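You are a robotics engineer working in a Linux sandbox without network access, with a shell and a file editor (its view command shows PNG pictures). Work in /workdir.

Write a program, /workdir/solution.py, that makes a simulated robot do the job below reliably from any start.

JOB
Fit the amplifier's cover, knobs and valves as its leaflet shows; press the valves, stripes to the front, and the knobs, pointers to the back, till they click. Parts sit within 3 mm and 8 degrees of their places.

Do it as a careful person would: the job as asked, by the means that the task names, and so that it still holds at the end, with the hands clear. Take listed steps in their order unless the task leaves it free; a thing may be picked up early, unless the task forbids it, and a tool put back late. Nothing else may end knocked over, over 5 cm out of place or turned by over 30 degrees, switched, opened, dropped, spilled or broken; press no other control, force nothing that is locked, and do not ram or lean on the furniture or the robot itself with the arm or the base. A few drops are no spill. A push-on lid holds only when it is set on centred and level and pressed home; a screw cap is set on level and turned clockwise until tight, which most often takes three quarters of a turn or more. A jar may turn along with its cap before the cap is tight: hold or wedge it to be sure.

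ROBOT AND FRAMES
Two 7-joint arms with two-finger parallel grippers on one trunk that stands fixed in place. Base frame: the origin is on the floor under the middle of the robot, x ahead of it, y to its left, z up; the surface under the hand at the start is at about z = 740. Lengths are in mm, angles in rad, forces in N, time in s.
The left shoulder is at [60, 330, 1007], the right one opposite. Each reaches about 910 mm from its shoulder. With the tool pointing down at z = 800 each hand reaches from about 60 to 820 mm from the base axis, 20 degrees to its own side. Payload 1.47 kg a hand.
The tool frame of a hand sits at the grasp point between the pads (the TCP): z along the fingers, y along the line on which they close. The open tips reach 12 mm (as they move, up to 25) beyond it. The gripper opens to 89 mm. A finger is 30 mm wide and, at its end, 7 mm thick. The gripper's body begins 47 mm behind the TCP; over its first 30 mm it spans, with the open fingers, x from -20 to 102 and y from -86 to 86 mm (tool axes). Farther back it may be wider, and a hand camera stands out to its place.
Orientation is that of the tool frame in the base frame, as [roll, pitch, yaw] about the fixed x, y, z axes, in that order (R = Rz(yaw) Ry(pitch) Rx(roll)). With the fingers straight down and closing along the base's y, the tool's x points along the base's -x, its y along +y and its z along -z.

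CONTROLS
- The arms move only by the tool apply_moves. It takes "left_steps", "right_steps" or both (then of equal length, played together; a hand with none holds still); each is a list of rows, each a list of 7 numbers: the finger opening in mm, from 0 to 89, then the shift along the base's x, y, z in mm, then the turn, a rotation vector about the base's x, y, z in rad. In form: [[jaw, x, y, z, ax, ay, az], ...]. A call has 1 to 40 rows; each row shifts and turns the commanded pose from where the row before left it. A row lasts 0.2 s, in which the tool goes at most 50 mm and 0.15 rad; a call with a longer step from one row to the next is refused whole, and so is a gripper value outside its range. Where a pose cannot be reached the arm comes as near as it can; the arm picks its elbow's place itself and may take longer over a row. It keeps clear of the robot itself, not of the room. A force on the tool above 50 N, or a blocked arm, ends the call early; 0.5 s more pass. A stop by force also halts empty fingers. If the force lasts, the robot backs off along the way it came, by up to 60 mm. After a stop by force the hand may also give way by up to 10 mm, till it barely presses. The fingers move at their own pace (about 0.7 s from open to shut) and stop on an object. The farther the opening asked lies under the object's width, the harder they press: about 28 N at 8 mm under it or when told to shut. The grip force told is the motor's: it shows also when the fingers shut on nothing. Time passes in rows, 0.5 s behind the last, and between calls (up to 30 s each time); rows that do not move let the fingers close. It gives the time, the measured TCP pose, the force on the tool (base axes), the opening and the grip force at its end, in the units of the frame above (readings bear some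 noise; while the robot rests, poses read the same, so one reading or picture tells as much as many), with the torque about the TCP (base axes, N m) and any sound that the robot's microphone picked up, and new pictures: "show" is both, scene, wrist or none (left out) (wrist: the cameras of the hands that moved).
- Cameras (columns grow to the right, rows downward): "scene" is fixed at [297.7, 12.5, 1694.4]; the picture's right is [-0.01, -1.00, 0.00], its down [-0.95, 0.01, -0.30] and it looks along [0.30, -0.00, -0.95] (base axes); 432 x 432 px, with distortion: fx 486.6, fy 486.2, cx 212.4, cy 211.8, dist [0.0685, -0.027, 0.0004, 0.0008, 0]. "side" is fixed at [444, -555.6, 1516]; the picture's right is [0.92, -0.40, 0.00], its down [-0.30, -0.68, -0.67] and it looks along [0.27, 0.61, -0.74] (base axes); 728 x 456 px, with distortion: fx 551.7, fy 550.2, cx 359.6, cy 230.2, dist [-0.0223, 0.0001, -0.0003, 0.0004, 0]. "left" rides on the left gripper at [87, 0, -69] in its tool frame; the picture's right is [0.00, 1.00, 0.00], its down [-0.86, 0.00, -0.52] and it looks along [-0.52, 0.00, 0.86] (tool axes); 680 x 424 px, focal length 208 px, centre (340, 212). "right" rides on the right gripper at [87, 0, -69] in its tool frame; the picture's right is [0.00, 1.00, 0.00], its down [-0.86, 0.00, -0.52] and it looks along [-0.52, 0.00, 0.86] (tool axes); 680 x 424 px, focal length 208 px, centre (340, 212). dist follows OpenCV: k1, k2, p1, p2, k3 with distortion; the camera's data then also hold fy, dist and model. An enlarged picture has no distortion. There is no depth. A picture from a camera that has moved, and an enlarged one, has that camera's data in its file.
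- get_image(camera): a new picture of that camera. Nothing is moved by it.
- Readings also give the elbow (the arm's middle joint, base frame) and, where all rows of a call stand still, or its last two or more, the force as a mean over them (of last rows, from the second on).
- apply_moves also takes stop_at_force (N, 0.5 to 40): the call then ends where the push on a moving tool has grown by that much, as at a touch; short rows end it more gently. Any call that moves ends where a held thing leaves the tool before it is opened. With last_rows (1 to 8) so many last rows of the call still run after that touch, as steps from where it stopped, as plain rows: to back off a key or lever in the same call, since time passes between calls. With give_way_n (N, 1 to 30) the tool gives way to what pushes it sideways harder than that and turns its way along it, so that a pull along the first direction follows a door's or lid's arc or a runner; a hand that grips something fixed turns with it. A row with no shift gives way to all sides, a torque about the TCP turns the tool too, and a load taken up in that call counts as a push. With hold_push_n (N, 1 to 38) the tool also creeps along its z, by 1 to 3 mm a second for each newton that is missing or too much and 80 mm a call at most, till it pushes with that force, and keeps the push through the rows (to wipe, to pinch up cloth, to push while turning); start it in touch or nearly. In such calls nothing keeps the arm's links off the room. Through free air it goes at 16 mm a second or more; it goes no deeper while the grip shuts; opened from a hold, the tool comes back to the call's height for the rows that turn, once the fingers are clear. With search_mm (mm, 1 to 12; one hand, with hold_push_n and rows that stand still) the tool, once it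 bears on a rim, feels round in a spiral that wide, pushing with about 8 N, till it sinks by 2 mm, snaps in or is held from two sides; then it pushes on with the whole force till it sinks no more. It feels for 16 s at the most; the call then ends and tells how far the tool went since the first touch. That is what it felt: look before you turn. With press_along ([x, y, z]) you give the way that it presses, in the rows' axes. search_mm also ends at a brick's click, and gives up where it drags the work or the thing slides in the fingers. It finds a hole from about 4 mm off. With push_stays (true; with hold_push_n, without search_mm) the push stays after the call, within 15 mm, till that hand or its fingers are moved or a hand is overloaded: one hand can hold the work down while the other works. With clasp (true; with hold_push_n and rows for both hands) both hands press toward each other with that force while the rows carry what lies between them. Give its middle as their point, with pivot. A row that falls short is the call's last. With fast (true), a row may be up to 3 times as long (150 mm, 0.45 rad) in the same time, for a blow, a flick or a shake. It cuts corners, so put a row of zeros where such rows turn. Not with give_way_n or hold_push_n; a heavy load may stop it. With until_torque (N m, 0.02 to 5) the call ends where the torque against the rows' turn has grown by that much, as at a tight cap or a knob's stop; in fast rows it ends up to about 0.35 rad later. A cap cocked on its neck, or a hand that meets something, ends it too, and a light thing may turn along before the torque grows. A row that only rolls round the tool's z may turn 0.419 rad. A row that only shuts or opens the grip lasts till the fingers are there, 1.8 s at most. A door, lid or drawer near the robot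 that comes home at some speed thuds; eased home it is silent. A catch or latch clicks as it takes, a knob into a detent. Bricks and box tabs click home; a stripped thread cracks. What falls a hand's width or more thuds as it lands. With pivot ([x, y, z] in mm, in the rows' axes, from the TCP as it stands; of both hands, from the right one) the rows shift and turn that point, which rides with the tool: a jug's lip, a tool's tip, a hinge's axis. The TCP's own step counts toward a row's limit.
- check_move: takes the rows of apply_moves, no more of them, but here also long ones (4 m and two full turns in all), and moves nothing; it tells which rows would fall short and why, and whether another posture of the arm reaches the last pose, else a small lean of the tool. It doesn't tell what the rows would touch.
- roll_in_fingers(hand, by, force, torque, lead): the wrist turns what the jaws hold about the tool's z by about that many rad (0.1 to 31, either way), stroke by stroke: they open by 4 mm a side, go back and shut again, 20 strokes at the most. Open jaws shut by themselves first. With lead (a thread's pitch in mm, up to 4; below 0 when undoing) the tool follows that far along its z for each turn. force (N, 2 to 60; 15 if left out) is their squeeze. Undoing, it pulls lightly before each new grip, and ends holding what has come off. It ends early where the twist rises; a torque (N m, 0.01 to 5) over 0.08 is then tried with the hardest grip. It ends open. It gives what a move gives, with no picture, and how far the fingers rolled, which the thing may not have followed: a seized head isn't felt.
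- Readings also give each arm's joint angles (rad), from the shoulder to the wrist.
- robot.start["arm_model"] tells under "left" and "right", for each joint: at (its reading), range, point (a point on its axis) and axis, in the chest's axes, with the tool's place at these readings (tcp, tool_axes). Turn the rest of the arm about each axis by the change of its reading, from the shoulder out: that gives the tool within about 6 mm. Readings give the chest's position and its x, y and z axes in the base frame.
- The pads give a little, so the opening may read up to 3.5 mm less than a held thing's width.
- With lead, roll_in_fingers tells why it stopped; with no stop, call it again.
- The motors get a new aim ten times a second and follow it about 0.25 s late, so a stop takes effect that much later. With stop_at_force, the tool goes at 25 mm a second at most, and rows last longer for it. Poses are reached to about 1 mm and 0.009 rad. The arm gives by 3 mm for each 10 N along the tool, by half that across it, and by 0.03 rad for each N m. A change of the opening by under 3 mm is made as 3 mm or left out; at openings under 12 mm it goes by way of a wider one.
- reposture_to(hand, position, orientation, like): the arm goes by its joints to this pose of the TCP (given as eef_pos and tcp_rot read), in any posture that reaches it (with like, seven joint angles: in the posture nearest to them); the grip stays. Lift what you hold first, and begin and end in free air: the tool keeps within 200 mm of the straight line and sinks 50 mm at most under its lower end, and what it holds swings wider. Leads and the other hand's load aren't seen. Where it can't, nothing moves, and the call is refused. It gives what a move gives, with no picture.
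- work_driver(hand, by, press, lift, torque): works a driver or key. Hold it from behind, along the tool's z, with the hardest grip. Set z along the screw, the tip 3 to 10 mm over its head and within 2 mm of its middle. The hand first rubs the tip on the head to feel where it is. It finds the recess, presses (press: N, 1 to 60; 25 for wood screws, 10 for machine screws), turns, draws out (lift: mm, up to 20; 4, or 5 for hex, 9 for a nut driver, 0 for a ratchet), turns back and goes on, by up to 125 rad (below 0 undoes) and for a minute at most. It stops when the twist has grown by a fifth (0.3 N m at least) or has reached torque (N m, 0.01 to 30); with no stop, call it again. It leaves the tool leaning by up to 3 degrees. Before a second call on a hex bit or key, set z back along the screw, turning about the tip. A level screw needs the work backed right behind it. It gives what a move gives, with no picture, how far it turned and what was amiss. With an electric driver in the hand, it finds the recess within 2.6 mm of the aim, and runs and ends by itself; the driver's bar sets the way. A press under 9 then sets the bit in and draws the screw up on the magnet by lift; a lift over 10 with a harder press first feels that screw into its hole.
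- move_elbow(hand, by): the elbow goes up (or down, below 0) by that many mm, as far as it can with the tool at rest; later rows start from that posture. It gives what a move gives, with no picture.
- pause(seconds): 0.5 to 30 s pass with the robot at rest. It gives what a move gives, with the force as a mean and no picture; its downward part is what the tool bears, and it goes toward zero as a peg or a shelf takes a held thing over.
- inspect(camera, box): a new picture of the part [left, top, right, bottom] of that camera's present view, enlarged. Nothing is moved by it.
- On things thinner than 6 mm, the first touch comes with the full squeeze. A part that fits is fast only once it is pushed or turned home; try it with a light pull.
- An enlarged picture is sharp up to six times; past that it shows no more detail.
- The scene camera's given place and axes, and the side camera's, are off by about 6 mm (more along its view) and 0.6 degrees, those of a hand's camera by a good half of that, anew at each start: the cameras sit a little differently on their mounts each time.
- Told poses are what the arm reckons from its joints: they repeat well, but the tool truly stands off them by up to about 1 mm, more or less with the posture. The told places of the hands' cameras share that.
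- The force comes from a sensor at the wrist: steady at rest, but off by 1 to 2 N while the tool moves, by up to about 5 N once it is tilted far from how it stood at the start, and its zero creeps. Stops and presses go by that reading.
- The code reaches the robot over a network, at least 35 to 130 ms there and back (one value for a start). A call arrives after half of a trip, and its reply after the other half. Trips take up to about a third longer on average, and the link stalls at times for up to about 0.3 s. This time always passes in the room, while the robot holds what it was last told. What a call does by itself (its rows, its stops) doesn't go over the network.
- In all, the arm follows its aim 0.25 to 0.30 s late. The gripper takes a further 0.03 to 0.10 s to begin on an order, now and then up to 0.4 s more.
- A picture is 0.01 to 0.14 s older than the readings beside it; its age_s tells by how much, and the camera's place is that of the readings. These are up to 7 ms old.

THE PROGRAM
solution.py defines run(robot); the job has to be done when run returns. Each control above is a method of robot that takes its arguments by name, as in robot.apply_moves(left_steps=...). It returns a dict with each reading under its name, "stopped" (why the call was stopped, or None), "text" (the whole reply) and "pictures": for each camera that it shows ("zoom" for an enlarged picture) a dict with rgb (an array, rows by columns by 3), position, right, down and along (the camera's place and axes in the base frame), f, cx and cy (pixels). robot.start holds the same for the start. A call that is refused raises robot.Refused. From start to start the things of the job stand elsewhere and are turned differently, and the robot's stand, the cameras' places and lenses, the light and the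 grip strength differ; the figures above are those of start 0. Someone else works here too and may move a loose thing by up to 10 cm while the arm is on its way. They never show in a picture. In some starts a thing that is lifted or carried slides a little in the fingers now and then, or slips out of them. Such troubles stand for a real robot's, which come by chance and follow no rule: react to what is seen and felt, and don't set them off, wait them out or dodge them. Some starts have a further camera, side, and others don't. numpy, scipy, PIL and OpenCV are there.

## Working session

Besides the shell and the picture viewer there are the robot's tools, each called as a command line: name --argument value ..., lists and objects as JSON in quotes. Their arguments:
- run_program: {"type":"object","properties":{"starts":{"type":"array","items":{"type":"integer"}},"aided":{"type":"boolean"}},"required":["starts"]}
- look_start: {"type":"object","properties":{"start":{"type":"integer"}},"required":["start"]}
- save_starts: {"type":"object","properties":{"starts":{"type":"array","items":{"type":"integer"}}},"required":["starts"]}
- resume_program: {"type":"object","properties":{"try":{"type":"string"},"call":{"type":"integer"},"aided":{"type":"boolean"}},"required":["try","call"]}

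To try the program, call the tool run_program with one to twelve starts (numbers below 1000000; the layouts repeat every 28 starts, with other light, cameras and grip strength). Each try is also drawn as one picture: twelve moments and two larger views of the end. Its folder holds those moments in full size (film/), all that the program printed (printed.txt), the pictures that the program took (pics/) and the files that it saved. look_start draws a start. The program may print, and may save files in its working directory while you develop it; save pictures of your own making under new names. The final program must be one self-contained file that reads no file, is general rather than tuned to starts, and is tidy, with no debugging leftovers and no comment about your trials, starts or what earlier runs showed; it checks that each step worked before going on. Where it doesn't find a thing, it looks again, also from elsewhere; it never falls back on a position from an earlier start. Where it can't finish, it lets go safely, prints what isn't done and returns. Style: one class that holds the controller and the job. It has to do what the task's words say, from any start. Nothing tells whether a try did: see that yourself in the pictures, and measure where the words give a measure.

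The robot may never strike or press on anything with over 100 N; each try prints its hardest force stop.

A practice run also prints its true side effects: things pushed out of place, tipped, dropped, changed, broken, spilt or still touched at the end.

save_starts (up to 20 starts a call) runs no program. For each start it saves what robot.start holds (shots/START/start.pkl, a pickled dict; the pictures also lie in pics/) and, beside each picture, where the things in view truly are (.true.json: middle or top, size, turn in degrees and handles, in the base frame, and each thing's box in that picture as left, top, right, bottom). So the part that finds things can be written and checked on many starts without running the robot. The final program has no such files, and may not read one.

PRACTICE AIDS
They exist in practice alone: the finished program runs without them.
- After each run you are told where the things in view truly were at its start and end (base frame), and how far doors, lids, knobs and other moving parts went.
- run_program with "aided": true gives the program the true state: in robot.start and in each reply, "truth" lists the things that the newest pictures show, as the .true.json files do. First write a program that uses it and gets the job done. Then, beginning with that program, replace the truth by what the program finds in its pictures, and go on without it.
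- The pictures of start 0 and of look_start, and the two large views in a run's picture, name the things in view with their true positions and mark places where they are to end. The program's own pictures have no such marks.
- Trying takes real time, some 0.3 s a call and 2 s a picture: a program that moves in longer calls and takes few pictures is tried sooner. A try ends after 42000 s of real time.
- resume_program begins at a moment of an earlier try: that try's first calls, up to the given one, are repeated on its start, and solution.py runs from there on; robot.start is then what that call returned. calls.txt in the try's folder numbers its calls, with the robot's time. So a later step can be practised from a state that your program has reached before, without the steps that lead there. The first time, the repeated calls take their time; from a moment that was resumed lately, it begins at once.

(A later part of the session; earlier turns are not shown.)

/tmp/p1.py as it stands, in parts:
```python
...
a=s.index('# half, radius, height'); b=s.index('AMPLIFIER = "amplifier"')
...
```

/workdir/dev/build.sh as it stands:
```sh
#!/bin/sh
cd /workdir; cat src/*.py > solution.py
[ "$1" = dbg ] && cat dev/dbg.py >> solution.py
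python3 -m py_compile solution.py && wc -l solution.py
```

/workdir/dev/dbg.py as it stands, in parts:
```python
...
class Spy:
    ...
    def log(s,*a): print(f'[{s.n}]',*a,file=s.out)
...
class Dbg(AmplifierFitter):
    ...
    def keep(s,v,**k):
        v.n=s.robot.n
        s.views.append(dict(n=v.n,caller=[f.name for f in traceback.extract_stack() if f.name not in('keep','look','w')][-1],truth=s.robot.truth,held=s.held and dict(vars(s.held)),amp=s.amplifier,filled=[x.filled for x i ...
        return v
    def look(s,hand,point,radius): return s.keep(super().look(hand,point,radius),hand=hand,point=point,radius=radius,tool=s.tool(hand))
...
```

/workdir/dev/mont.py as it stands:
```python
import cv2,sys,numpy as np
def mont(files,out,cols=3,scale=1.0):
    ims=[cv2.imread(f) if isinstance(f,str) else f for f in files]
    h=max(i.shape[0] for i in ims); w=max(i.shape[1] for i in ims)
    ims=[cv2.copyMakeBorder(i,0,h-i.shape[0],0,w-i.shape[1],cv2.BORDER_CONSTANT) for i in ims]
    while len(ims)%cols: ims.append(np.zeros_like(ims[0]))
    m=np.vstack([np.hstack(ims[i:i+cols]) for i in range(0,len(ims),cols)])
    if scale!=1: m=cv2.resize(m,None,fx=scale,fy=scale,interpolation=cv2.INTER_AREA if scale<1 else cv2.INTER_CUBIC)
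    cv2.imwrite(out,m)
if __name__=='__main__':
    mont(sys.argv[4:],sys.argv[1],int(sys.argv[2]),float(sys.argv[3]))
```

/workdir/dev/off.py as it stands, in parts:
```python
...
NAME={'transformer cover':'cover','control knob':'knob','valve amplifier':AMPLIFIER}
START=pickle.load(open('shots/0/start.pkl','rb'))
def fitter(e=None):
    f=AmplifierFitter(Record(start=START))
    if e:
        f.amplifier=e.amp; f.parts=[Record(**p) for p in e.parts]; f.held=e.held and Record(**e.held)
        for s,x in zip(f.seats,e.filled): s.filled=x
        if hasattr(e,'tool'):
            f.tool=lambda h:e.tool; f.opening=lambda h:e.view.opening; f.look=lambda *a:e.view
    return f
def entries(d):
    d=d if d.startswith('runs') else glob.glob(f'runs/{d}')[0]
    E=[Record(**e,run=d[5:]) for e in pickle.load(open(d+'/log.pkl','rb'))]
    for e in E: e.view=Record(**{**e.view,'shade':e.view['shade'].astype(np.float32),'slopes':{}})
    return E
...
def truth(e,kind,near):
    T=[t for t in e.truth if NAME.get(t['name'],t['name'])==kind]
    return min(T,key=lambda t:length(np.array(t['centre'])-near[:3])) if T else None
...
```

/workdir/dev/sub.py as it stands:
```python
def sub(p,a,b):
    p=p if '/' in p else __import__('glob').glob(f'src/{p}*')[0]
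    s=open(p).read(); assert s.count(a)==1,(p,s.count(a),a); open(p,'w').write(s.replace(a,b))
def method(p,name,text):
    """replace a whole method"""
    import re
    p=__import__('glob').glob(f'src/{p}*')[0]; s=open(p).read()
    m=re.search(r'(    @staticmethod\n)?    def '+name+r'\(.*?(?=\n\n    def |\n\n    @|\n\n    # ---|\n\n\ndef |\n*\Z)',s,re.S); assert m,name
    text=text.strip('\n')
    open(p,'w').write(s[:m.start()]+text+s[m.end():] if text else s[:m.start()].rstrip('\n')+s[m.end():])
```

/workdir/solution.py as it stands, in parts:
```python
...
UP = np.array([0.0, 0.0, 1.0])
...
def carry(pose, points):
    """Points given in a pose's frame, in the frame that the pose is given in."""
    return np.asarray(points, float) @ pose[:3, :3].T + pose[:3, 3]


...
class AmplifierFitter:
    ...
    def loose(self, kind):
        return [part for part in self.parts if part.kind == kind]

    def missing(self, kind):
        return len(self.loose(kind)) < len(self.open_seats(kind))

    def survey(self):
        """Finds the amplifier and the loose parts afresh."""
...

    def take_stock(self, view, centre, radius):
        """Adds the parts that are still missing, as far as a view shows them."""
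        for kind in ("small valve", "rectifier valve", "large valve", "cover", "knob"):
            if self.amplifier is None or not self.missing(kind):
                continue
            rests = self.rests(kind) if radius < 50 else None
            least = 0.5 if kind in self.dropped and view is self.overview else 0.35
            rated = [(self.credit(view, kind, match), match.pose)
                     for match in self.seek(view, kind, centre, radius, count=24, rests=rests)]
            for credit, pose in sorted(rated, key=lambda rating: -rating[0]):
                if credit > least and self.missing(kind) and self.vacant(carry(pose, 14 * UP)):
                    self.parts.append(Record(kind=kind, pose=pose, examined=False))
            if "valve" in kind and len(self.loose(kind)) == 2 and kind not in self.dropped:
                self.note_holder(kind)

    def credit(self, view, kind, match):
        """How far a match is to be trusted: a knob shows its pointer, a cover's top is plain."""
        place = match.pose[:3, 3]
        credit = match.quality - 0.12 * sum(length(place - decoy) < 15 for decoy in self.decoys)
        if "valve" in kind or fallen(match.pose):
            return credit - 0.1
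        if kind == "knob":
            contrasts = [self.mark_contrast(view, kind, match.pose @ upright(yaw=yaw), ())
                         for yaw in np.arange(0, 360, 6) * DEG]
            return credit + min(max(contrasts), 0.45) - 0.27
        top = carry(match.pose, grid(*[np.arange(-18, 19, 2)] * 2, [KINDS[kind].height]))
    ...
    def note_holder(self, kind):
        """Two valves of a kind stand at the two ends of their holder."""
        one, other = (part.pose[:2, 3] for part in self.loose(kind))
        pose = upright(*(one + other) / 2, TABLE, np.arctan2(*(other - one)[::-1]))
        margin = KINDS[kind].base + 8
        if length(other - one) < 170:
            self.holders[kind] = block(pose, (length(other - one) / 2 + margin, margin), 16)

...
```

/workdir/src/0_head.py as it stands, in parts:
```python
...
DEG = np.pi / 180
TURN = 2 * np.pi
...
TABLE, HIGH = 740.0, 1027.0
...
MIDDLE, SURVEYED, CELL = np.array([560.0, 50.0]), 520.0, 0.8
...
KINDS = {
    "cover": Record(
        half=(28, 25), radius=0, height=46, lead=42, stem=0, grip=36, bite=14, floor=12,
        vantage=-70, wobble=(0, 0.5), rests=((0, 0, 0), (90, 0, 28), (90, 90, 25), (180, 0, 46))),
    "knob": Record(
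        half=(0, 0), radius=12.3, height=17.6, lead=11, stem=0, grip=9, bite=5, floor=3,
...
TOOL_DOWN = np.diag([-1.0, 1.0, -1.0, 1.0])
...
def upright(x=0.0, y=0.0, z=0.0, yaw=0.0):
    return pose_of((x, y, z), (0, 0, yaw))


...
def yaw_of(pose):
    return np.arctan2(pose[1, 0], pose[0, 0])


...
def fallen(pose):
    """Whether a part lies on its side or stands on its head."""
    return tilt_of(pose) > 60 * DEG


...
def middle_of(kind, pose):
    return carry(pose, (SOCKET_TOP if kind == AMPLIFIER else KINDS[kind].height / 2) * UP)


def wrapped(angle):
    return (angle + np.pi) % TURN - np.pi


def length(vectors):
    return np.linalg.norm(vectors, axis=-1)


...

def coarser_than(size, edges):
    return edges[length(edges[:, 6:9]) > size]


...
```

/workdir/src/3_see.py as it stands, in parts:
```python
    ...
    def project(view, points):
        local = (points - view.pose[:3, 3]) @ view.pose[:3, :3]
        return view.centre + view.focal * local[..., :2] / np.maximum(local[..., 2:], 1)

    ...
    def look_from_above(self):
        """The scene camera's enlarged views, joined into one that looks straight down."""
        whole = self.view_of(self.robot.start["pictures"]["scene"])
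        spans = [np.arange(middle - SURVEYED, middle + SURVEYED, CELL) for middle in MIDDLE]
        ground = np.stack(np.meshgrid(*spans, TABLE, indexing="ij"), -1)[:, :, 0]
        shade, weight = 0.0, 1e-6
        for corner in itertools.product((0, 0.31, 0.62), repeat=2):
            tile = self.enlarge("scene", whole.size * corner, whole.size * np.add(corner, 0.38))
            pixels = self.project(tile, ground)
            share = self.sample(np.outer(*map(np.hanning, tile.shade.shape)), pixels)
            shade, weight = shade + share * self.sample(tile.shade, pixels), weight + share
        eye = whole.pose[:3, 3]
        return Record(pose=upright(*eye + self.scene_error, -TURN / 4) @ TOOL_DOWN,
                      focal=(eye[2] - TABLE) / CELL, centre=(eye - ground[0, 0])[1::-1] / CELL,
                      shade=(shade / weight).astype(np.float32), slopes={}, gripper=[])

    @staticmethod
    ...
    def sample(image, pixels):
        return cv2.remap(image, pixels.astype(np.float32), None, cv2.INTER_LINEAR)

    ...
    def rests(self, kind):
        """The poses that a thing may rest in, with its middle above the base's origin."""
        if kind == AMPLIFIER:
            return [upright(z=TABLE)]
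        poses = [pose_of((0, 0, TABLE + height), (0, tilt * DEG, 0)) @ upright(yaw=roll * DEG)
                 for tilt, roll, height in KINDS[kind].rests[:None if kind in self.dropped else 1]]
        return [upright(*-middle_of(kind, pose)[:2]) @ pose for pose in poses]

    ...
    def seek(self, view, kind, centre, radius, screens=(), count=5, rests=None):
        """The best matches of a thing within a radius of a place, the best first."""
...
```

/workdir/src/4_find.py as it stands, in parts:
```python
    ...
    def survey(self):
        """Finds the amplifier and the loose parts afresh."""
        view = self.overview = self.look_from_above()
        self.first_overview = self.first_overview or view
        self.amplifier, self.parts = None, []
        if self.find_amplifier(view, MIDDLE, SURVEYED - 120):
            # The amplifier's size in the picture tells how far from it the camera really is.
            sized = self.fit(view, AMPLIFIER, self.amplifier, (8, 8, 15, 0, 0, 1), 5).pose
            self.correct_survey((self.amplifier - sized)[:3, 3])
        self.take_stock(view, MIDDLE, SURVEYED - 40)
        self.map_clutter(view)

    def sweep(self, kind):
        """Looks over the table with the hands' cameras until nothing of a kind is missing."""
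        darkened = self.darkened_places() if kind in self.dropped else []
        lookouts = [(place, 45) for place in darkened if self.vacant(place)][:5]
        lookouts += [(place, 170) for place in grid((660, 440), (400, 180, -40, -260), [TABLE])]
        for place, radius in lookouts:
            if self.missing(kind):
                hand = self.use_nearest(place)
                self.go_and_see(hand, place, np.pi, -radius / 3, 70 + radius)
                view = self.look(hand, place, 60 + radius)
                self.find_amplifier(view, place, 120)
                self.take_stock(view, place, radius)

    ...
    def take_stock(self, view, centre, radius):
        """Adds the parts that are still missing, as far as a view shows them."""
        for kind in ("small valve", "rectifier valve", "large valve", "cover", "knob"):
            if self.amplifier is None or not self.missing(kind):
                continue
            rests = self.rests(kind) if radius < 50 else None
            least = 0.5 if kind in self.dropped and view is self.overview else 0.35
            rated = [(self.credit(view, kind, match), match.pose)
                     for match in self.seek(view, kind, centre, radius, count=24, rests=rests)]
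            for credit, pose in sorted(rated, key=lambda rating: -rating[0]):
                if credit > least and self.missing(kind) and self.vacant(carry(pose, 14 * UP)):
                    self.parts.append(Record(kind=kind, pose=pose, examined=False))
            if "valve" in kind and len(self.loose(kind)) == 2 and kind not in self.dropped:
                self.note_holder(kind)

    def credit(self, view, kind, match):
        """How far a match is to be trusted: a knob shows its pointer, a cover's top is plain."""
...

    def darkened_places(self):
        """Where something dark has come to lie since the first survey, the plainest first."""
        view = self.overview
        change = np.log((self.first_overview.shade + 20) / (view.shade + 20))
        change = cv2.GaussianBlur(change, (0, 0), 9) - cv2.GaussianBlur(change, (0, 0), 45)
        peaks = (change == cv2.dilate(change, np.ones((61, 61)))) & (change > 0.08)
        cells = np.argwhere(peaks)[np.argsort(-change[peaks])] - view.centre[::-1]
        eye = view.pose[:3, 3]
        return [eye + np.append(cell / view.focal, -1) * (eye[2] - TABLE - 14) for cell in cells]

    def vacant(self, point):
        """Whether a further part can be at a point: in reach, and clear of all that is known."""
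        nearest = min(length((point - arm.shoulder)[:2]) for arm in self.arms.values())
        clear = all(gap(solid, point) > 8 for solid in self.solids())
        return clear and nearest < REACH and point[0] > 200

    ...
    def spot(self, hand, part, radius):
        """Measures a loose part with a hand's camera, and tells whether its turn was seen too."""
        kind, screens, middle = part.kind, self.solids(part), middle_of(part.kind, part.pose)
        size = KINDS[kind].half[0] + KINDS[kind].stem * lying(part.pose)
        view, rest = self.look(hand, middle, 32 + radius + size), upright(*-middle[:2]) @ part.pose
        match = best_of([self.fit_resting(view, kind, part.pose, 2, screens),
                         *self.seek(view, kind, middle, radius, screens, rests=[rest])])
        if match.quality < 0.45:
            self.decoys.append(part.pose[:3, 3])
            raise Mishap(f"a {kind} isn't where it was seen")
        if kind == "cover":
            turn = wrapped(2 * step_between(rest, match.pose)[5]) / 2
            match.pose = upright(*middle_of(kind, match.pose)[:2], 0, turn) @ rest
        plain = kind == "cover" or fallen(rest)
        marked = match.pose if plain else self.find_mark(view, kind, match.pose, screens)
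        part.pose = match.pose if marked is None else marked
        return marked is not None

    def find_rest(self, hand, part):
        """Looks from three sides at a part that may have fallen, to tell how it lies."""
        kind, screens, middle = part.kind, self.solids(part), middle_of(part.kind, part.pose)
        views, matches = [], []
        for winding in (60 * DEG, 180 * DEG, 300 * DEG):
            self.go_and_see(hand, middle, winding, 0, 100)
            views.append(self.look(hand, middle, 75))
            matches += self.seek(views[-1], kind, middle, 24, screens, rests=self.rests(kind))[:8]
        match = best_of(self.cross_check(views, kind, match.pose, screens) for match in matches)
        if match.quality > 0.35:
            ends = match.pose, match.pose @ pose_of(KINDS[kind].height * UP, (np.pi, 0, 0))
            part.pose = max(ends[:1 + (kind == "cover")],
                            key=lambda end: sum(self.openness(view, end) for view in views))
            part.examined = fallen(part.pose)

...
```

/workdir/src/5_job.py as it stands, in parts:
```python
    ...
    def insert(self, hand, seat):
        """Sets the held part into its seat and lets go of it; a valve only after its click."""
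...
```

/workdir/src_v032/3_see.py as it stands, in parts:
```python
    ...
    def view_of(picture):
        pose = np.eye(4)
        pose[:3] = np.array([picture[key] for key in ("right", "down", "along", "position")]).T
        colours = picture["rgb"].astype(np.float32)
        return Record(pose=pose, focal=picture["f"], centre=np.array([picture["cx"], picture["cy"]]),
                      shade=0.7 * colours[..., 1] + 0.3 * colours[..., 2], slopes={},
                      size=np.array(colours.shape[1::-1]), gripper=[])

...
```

View /workdir/runs/036_start152/film.png

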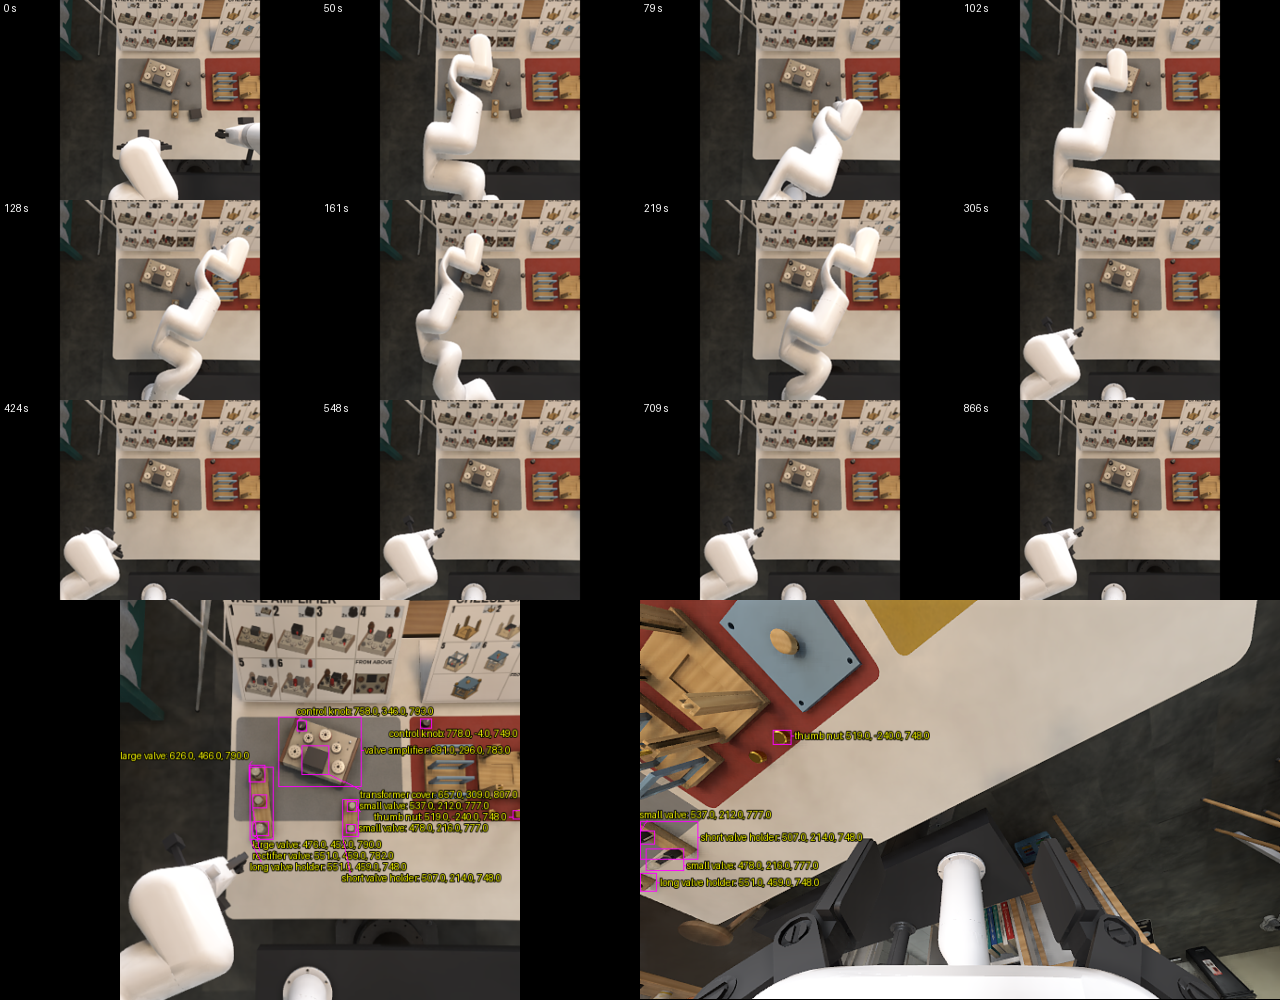

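```bash
cd /workdir; cat runs/036_start152/pics/168_zoom.json | tr -d ' \n' | cut -c1-400; echo; python3 - <<'E'
import sys; sys.path.insert(0,'dev')
from sub import *
sub('0','''def coarser_than(size, edges):''','''def coarser_than(size, edges):''')
method('3','view_of','''
    @staticmethod
    def new_view(pose, focal, centre, colours):
        """A picture with its camera. Its `shade` leaves out red, so that red things are dark."""
        colours = colours.astype(np.float32)
        return Record(pose=pose, focal=focal, centre=centre, size=np.array(colours.shape[1::-1]),
                      shade=0.7 * colours[..., 1] + 0.3 * colours[..., 2],
                      lightest=colours.max(-1), colours=colours, slopes={}, gripper=[])

    def view_of(self, picture):
        pose = np.eye(4)
        pose[:3] = np.array([picture[key] for key in ("right", "down", "along", "position")]).T
        centre = np.array([picture["cx"], picture["cy"]])
        return self.new_view(pose, picture["f"], centre, picture["rgb"])

    @staticmethod
    def toned_for(kind, view):
        """The view that shows a loose part best: for a black one, any colour counts as light."""
        if "valve" in kind:
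            return view
        return Record(**dict(vars(view), shade=view.colours.max(-1), slopes={}))
''')
sub('3','''                      shade=0.7 * colours[..., 1] + 0.3 * colours[..., 2],
                      lightest=colours.max(-1), colours=colours, slopes={}, gripper=[])''','''                      colours=colours, shade=0.7 * colours[..., 1] + 0.3 * colours[..., 2],
                      slopes={}, gripper=[])''')
sub('3','shade, weight = 0.0, 1e-6','colours, weight = 0.0, 1e-6')
sub('3','''            share = self.sample(np.outer(*map(np.hanning, tile.shade.shape)), pixels)
            shade, weight = shade + share * self.sample(tile.shade, pixels), weight + share
''','''            share = self.sample(np.outer(*map(np.hanning, tile.shade.shape)), pixels)[..., None]
            colours, weight = colours + share * self.sample(tile.colours, pixels), weight + share
''')
sub('3','''        return Record(pose=upright(*eye + self.scene_error, -TURN / 4) @ TOOL_DOWN,
                      focal=(eye[2] - TABLE) / CELL, centre=(eye - ground[0, 0])[1::-1] / CELL,
                      shade=(shade / weight).astype(np.float32), slopes={}, gripper=[])
''','''        return self.new_view(upright(*eye + self.scene_error, -TURN / 4) @ TOOL_DOWN,
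                             (eye[2] - TABLE) / CELL, (eye - ground[0, 0])[1::-1] / CELL,
                             colours / weight)
''')
E
cat > dev/pic.py <<'E'
exec(open('dev/off.py').read())
def load(p):
    j=json.load(open(p[:-3]+'json')); j=j.get('camera_data',j); j['rgb']=cv2.imread(p)[...,::-1].copy(); return j
def zooms(run): return sorted(glob.glob(f'runs/{run}/pics/*_zoom.png'),key=lambda p:int(os.path.basename(p).split('_')[0]))
def top(run,first=0):
    f=fitter(); Z=iter([p for p in zooms(run) if int(os.path.basename(p).split('_')[0])>=first])
    f.robot=Record(start={**START,'pictures':{**START['pictures'],'scene':load(f'runs/{run}/pics/000_scene.png')}},inspect=lambda **k:{'pictures':{'zoom':load(next(Z))}})
    return f,f.look_from_above()
E
python3 - <<'E'
exec(open('dev/pic.py').read())
f,v=top('036_start152',164); w=f.toned_for('knob',v); u=f.project(v,np.array([778,-4,749.])).astype(int)
crop=lambda a:cv2.resize(a[u[1]-70:u[1]+70,u[0]-70:u[0]+70],None,fx=2,fy=2).astype(np.uint8)
cv2.imwrite('view/a.png',np.hstack([crop(v.colours)[...,::-1],*[np.dstack([crop(x.shade)]*3) for x in (v,w)]]))
for x in (v,w):
    R=sorted([(round(f.credit(x,'knob',m),2),m.pose[:2,3].round().tolist()) for m in f.seek(x,'knob',MIDDLE,480,count=24)],reverse=True); print([(float(a),b) for a,b in R[:3]])
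E
```

```text
{"position":[420.5,311.2,1761.9],"right":[-0.006,-1.0,0.0],"down":[-0.989,0.0059,-0.1477],"along":[0.1477,-0.0009,-0.989],"f":1057.6,"cx":207.9,"cy":206.3,"age_s":0.041}

[(0.78, [775.0, 351.0]), (0.3, [545.0, 214.0]), (0.28, [960.0, 322.0])]
[(1.02, [778.0, 3.0]), (0.92, [775.0, 351.0]), (0.28, [544.0, 215.0])]
```

View /workdir/view/a.png

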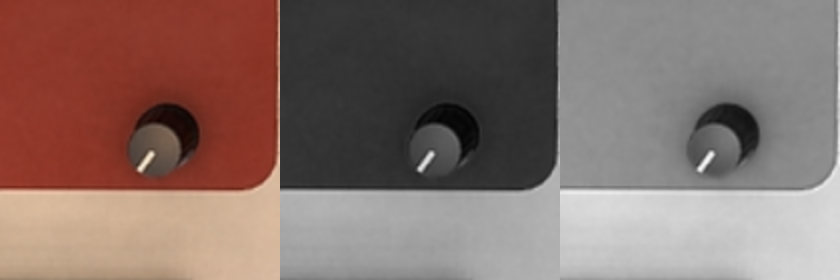

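```bash
cd /workdir && python3 - <<'E'
import sys; sys.path.insert(0,'dev')
from sub import *
sub('4','''            rests = self.rests(kind) if radius < 50 else None
''','''            toned, rests = self.toned_for(kind, view), self.rests(kind) if radius < 50 else None
''')
sub('4','''            rated = [(self.credit(view, kind, match), match.pose)
                     for match in self.seek(view, kind, centre, radius, count=24, rests=rests)]
''','''            rated = [(self.credit(toned, kind, match), match.pose)
                     for match in self.seek(toned, kind, centre, radius, count=24, rests=rests)]
''')
sub('4','self.darkened_places() if','self.darkened_places(kind) if')
sub('4','def darkened_places(self):','def darkened_places(self, kind):')
sub('4','''        view = self.overview
        change = np.log((self.first_overview.shade + 20) / (view.shade + 20))
''','''        first, view = self.toned_for(kind, self.first_overview), self.toned_for(kind, self.overview)
        change = np.log((first.shade + 20) / (view.shade + 20))
''')
sub('4','''        view, rest = self.look(hand, middle, 32 + radius + size), upright(*-middle[:2]) @ part.pose
''','''        view = self.toned_for(kind, self.look(hand, middle, 32 + radius + size))
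        rest = upright(*-middle[:2]) @ part.pose
''')
sub('4','views.append(self.look(hand, middle, 75))','views.append(self.toned_for(kind, self.look(hand, middle, 75)))')
sub('dev/dbg.py',"if a=='shade' else","if a in('shade','colours') else")
sub('dev/off.py',"'slopes':{}})","'slopes':{},'colours':e.view.get('colours',e.view['shade'][...,None]).astype(np.float32)})")
E
cat > dev/t_tone.py <<'E'
exec(open('dev/pic.py').read())
for d in sys.argv[1:]:
    run=d[5:]; n=int(run.split('start')[1])%28
    T=json.load(open(glob.glob(f'shots/{n}/pics/*scene.true.json')[0])); T=T if isinstance(T,list) else T['things']
    f,v=top(run); out=run[-3:]
    for k in ('cover','knob'):
        P=[t['centre'][:2] for t in T if NAME.get(t['name'])==k]
        if len(P)<1+(k=='knob'): continue
        out+=' '+k
        for x in (v,f.toned_for(k,v)):
            R=[(f.credit(x,k,m),m.pose[:2,3]) for m in f.seek(x,k,MIDDLE,480,count=24) if f.vacant(m.pose[:3,3])]
            tr=min(max([c for c,p in R if length(p-q)<30],default=0) for q in P); fa=max([c for c,p in R if min(length(p-q) for q in P)>45],default=0)
            out+=f' {tr:.2f}/{fa:.2f}'
    print(out,flush=True)
E
cat > dev/t_tone2.py <<'E'
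exec(open('dev/pic.py').read())
res={}
for d in sys.argv[1:]:
    run=d[5:]; Z=iter(zooms(run))
    for e in entries(d):
        if not hasattr(e,'hand'): [next(Z) for _ in range(9)]; continue
        p=next(Z)
        if e.caller!='spot': continue
        e.view.colours=load(p)['rgb'].astype(np.float32); assert e.view.colours.shape[:2]==e.view.shade.shape
        row=[]
        for new in (0,1):
            f=fitter(e); part=min(f.parts,key=lambda p:length(middle_of(p.kind,p.pose)-e.point))
            if 'valve' in part.kind: break
            if not new: f.toned_for=lambda k,v:v
            qs=[]; fr=f.fit_resting; f.fit_resting=lambda *a:(m:=fr(*a),qs.append(m.quality))[0]
            try: ok=f.spot(e.hand,part,18 if e.radius-KINDS[part.kind].half[0]>45 else 6)
            except RuntimeError: ok=-1
            t=truth(e,part.kind,e.point); y=abs(wrapped(yaw_of(part.pose)-t['yaw']*DEG))/DEG
            row+=[ok,max(qs),length((middle_of(part.kind,part.pose)-t['centre'])[:2]),0 if fallen(part.pose) else min(y,180-y)]
        if row: res.setdefault(part.kind+' fallen'*bool(fallen(part.pose))+' gone'*(row[0]<0),[]).append(row)
for k,r in res.items(): r=np.array(r,float); print(k,len(r),'\n  mean',r.mean(0),'\n  min ',r.min(0),'\n  max ',r.max(0))
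E
export OMP_NUM_THREADS=1; (python3 dev/t_tone.py runs/035_* > /tmp/a.txt 2>&1; python3 dev/t_tone2.py runs/033_* > /tmp/c.txt 2>&1) & python3 dev/t_tone.py runs/036_* > /tmp/b.txt 2>&1; wait; cat /tmp/a.txt /tmp/b.txt /tmp/c.txt
```

```text
140 cover 0.84/0.15 0.85/0.37 knob 1.07/0.23 1.04/0.20
141 cover 0.84/0.23 0.83/0.24 knob 1.01/0.16 0.98/0.16
142 cover 0.47/0.42 0.45/0.39 knob 1.10/0.27 1.10/0.26
143 cover 0.84/0.39 0.84/0.45 knob 1.05/0.26 1.01/0.21
144 cover 0.86/0.40 0.79/0.38 knob 1.13/0.38 1.13/0.37
145 cover 0.81/0.45 0.81/0.35 knob 1.01/0.23 0.97/0.20
146 cover 0.52/0.32 0.51/0.28 knob 1.09/0.39 1.05/0.31
147 cover 0.92/0.16 0.92/0.24 knob 1.04/0.14 0.98/0.12
148 cover 0.67/0.32 0.66/0.25 knob 0.98/0.14 0.91/0.21
149 cover 0.92/0.46 0.90/0.39 knob 1.02/0.16 0.95/0.21
150 cover 0.71/0.17 0.78/0.19 knob 1.02/0.18 0.99/0.18
151 cover 0.73/0.27 0.43/0.35 knob 1.07/0.22 1.00/0.29
152 cover 0.85/0.32 0.85/0.31 knob 0.88/0.33 1.05/0.25
153 cover 0.92/0.35 0.90/0.28 knob 0.98/0.20 0.92/0.16
154 cover 0.85/0.33 0.85/0.26 knob 1.07/0.26 1.04/0.27
155 cover 0.96/0.38 0.93/0.28 knob 0.97/0.27 0.97/0.24
156 cover 0.81/0.30 0.78/0.30 knob 1.06/0.17 1.02/0.19
157 cover 0.56/0.33 0.56/0.37 knob 0.99/0.22 0.87/0.24
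158 cover 0.70/0.43 0.70/0.36 knob 0.98/0.20 1.04/0.27
159 cover 0.79/0.16 0.82/0.30 knob 0.79/0.26 0.98/0.23
160 cover 0.77/0.18 0.77/0.27 knob 0.89/0.35 1.07/0.33
161 cover 0.90/0.42 0.89/0.44 knob 1.06/0.20 1.06/0.26
162 cover 0.84/0.37 0.85/0.25 knob 0.85/0.23 0.89/0.26
163 cover 0.60/0.37 0.60/0.22 knob 1.09/0.25 1.08/0.26
cover 19 
  mean [1.   0.89 0.9  0.41 1.   0.87 0.88 0.42] 
  min  [1.   0.68 0.36 0.08 1.   0.63 0.36 0.1 ] 
  max  [1.   1.   1.71 0.94 1.   1.   1.72 0.95]
cover gone 1 
  mean [-1.    0.19 76.83  2.82 -1.    0.19 76.83  2.82] 
  min  [-1.    0.19 76.83  2.82 -1.    0.19 76.83  2.82] 
  max  [-1.    0.19 76.83  2.82 -1.    0.19 76.83  2.82]
knob 32 
  mean [1.   0.93 0.68 0.42 1.   0.94 0.68 0.4 ] 
  min  [1.   0.8  0.14 0.07 1.   0.88 0.14 0.11] 
  max  [1.   1.   1.47 1.18 1.   1.   1.48 1.04]
cover fallen 8 
  mean [1.   0.96 1.26 0.   1.   0.96 1.23 0.  ] 
  min  [1.   0.82 0.58 0.   1.   0.85 0.62 0.  ] 
  max  [1.   1.   1.76 0.   1.   1.   1.66 0.  ]
knob gone 1 
  mean [-1.    0.05 79.19  4.38 -1.    0.07 79.19  4.38] 
  min  [-1.    0.05 79.19  4.38 -1.    0.07 79.19  4.38] 
  max  [-1.    0.05 79.19  4.38 -1.    0.07 79.19  4.38]
```

```bash
cd /workdir; python3 - <<'E'
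exec(open('dev/pic.py').read())
rows=[]
for run,q in (('035_start151',(620,118)),('035_start142',(713,-53)),('035_start146',(648,-204)),('036_start157',(726,-258))):
    f,v=top(run); w=f.toned_for('cover',v); u=f.project(v,np.array([*q,763.])).astype(int)
    crop=lambda a:cv2.resize(a[u[1]-80:u[1]+80,u[0]-80:u[0]+80],None,fx=1.3,fy=1.3).astype(np.uint8)
    rows.append(np.vstack([crop(v.colours)[...,::-1],np.dstack([crop(w.shade)]*3)]))
    for x in (v,w):
        a=[m for m in f.seek(x,'cover',MIDDLE,480,count=24) if length(m.pose[:2,3]-q)<30][0]; b=f.seek(x,'cover',np.array(q),30)[0]
        print(run[-3:],'wide q%.2f c%.2f'%(a.quality,f.credit(x,'cover',a)),a.pose[:2,3].round(),'local q%.2f c%.2f'%(b.quality,f.credit(x,'cover',b)),b.pose[:2,3].round())
cv2.imwrite('view/a.png',np.hstack(rows))
E
```

```text
151 wide q0.73 c0.73 [631. 122.] local q0.73 c0.73 [631. 122.]
151 wide q0.44 c0.43 [633. 128.] local q0.73 c0.73 [631. 122.]
142 wide q0.47 c0.47 [709. -58.] local q0.66 c0.66 [710. -52.]
142 wide q0.45 c0.45 [709. -58.] local q0.64 c0.64 [710. -52.]
146 wide q0.52 c0.52 [ 656. -207.] local q0.51 c0.51 [ 656. -207.]
146 wide q0.51 c0.51 [ 656. -207.] local q0.49 c0.49 [ 656. -207.]
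157 wide q0.56 c0.56 [ 723. -259.] local q0.56 c0.56 [ 727. -260.]
157 wide q0.56 c0.56 [ 727. -260.] local q0.58 c0.58 [ 727. -260.]
```

View /workdir/view/a.png

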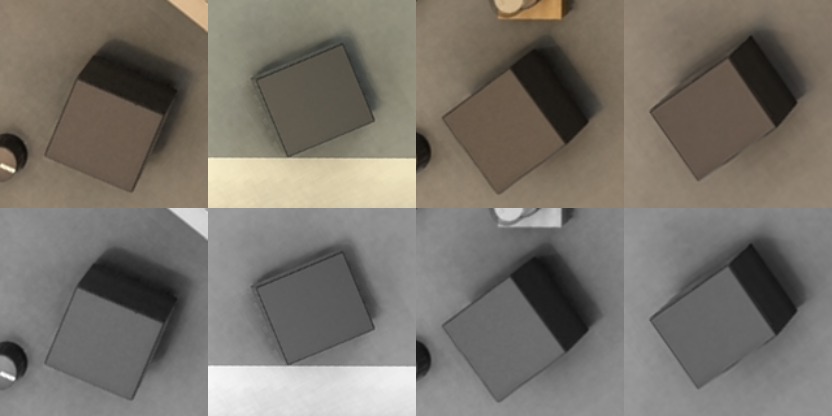

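```bash
cd /workdir && python3 - <<'E'
import sys; sys.path.insert(0,'dev')
from sub import *
method('4','take_stock','''
    def take_stock(self, view, centre, radius):
        """Adds the parts that are still missing, as far as a view shows them."""
        for kind in ("small valve", "rectifier valve", "large valve", "cover", "knob"):
            if self.amplifier is None or not self.missing(kind):
                continue
            least = 0.5 if kind in self.dropped and view is self.overview else 0.35
            for credit, pose in self.candidates(self.toned_for(kind, view), kind, centre, radius):
                if credit > least and self.missing(kind) and self.vacant(carry(pose, 14 * UP)):
                    self.parts.append(Record(kind=kind, pose=pose, examined=False))
            if "valve" in kind and len(self.loose(kind)) == 2 and kind not in self.dropped:
                self.note_holder(kind)

    def candidates(self, view, kind, centre, radius):
        """Where a view may show a part of a kind, as credits and poses, the likeliest first."""
        rests = self.rests(kind) if radius < 50 else None
        matches = self.seek(view, kind, centre, radius, count=24, rests=rests)
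        if kind == "cover":
            # Its edges are faint, so the best of the rough matches get a finer search.
            places = [middle_of(kind, match.pose) for match in matches]
            matches += [self.seek(view, kind, place, 14, count=3)[0]
                        for place in itertools.islice(filter(self.vacant, places), 6)]
        rated = [(self.credit(view, kind, match), match.pose) for match in matches]
        return sorted(rated, key=lambda rating: -rating[0])
''')
sub('dev/t_tone.py',"for k in ('cover','knob'):","f.look_from_above=lambda:v; f.take_stock=lambda *a:0; f.survey()\n    for k in ('cover',):")
sub('dev/t_tone.py',"for x in (v,f.toned_for(k,v)):","for x in (f.toned_for(k,v),):")
sub('dev/t_tone.py',"[(f.credit(x,k,m),m.pose[:2,3]) for m in f.seek(x,k,MIDDLE,480,count=24) if f.vacant(m.pose[:3,3])]","[(c,p[:2,3]) for c,p in f.candidates(x,k,MIDDLE,480) if f.vacant(p[:3,3]+14*UP)]")
E
export OMP_NUM_THREADS=1; python3 dev/t_tone.py runs/035_* runs/033_* > /tmp/a.txt 2>&1 & python3 dev/t_tone.py runs/036_* runs/034_* > /tmp/b.txt 2>&1; wait; cat /tmp/a.txt /tmp/b.txt | sed 's/ cover//' | tr '\n' ';'; dev/build.sh; awk 'length>100' solution.py
```

```text
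Still running in the background as job /tmp/bash_jobs.1000/dfaf8b1c650d (pid 10976).
```

```bash
cat /tmp/bash_jobs.1000/dfaf8b1c650d/stdout /tmp/bash_jobs.1000/dfaf8b1c650d/stderr
```

```text
140 0.90/0.39;141 0.70/0.27;142 0.58/0.38;143 0.81/0.02;144 0.81/0.19;145 0.88/0.40;146 0.78/0.25;147 0.90/-0.19;148 0.66/-0.41;149 0.90/-0.37;150 0.88/-0.21;151 0.78/0.35;105 0.86/0.27;114 0.84/-0.18;116 0.79/-0.42;122 0.90/0.02;123 0.65/0.29;124 0.81/0.06;125 0.65/0.24;126 0.78/-0.21;152 0.71/0.27;153 0.95/-0.63;154 0.85/0.26;155 0.85/-0.19;156 0.81/0.32;157 0.90/-0.39;158 0.82/0.29;159 0.85/-0.62;160 0.75/-0.62;161 0.85/0.27;162 0.84/-0.15;163 0.64/-0.22;131 0.71/0.32;132 0.95/0.23;1603 solution.py
```

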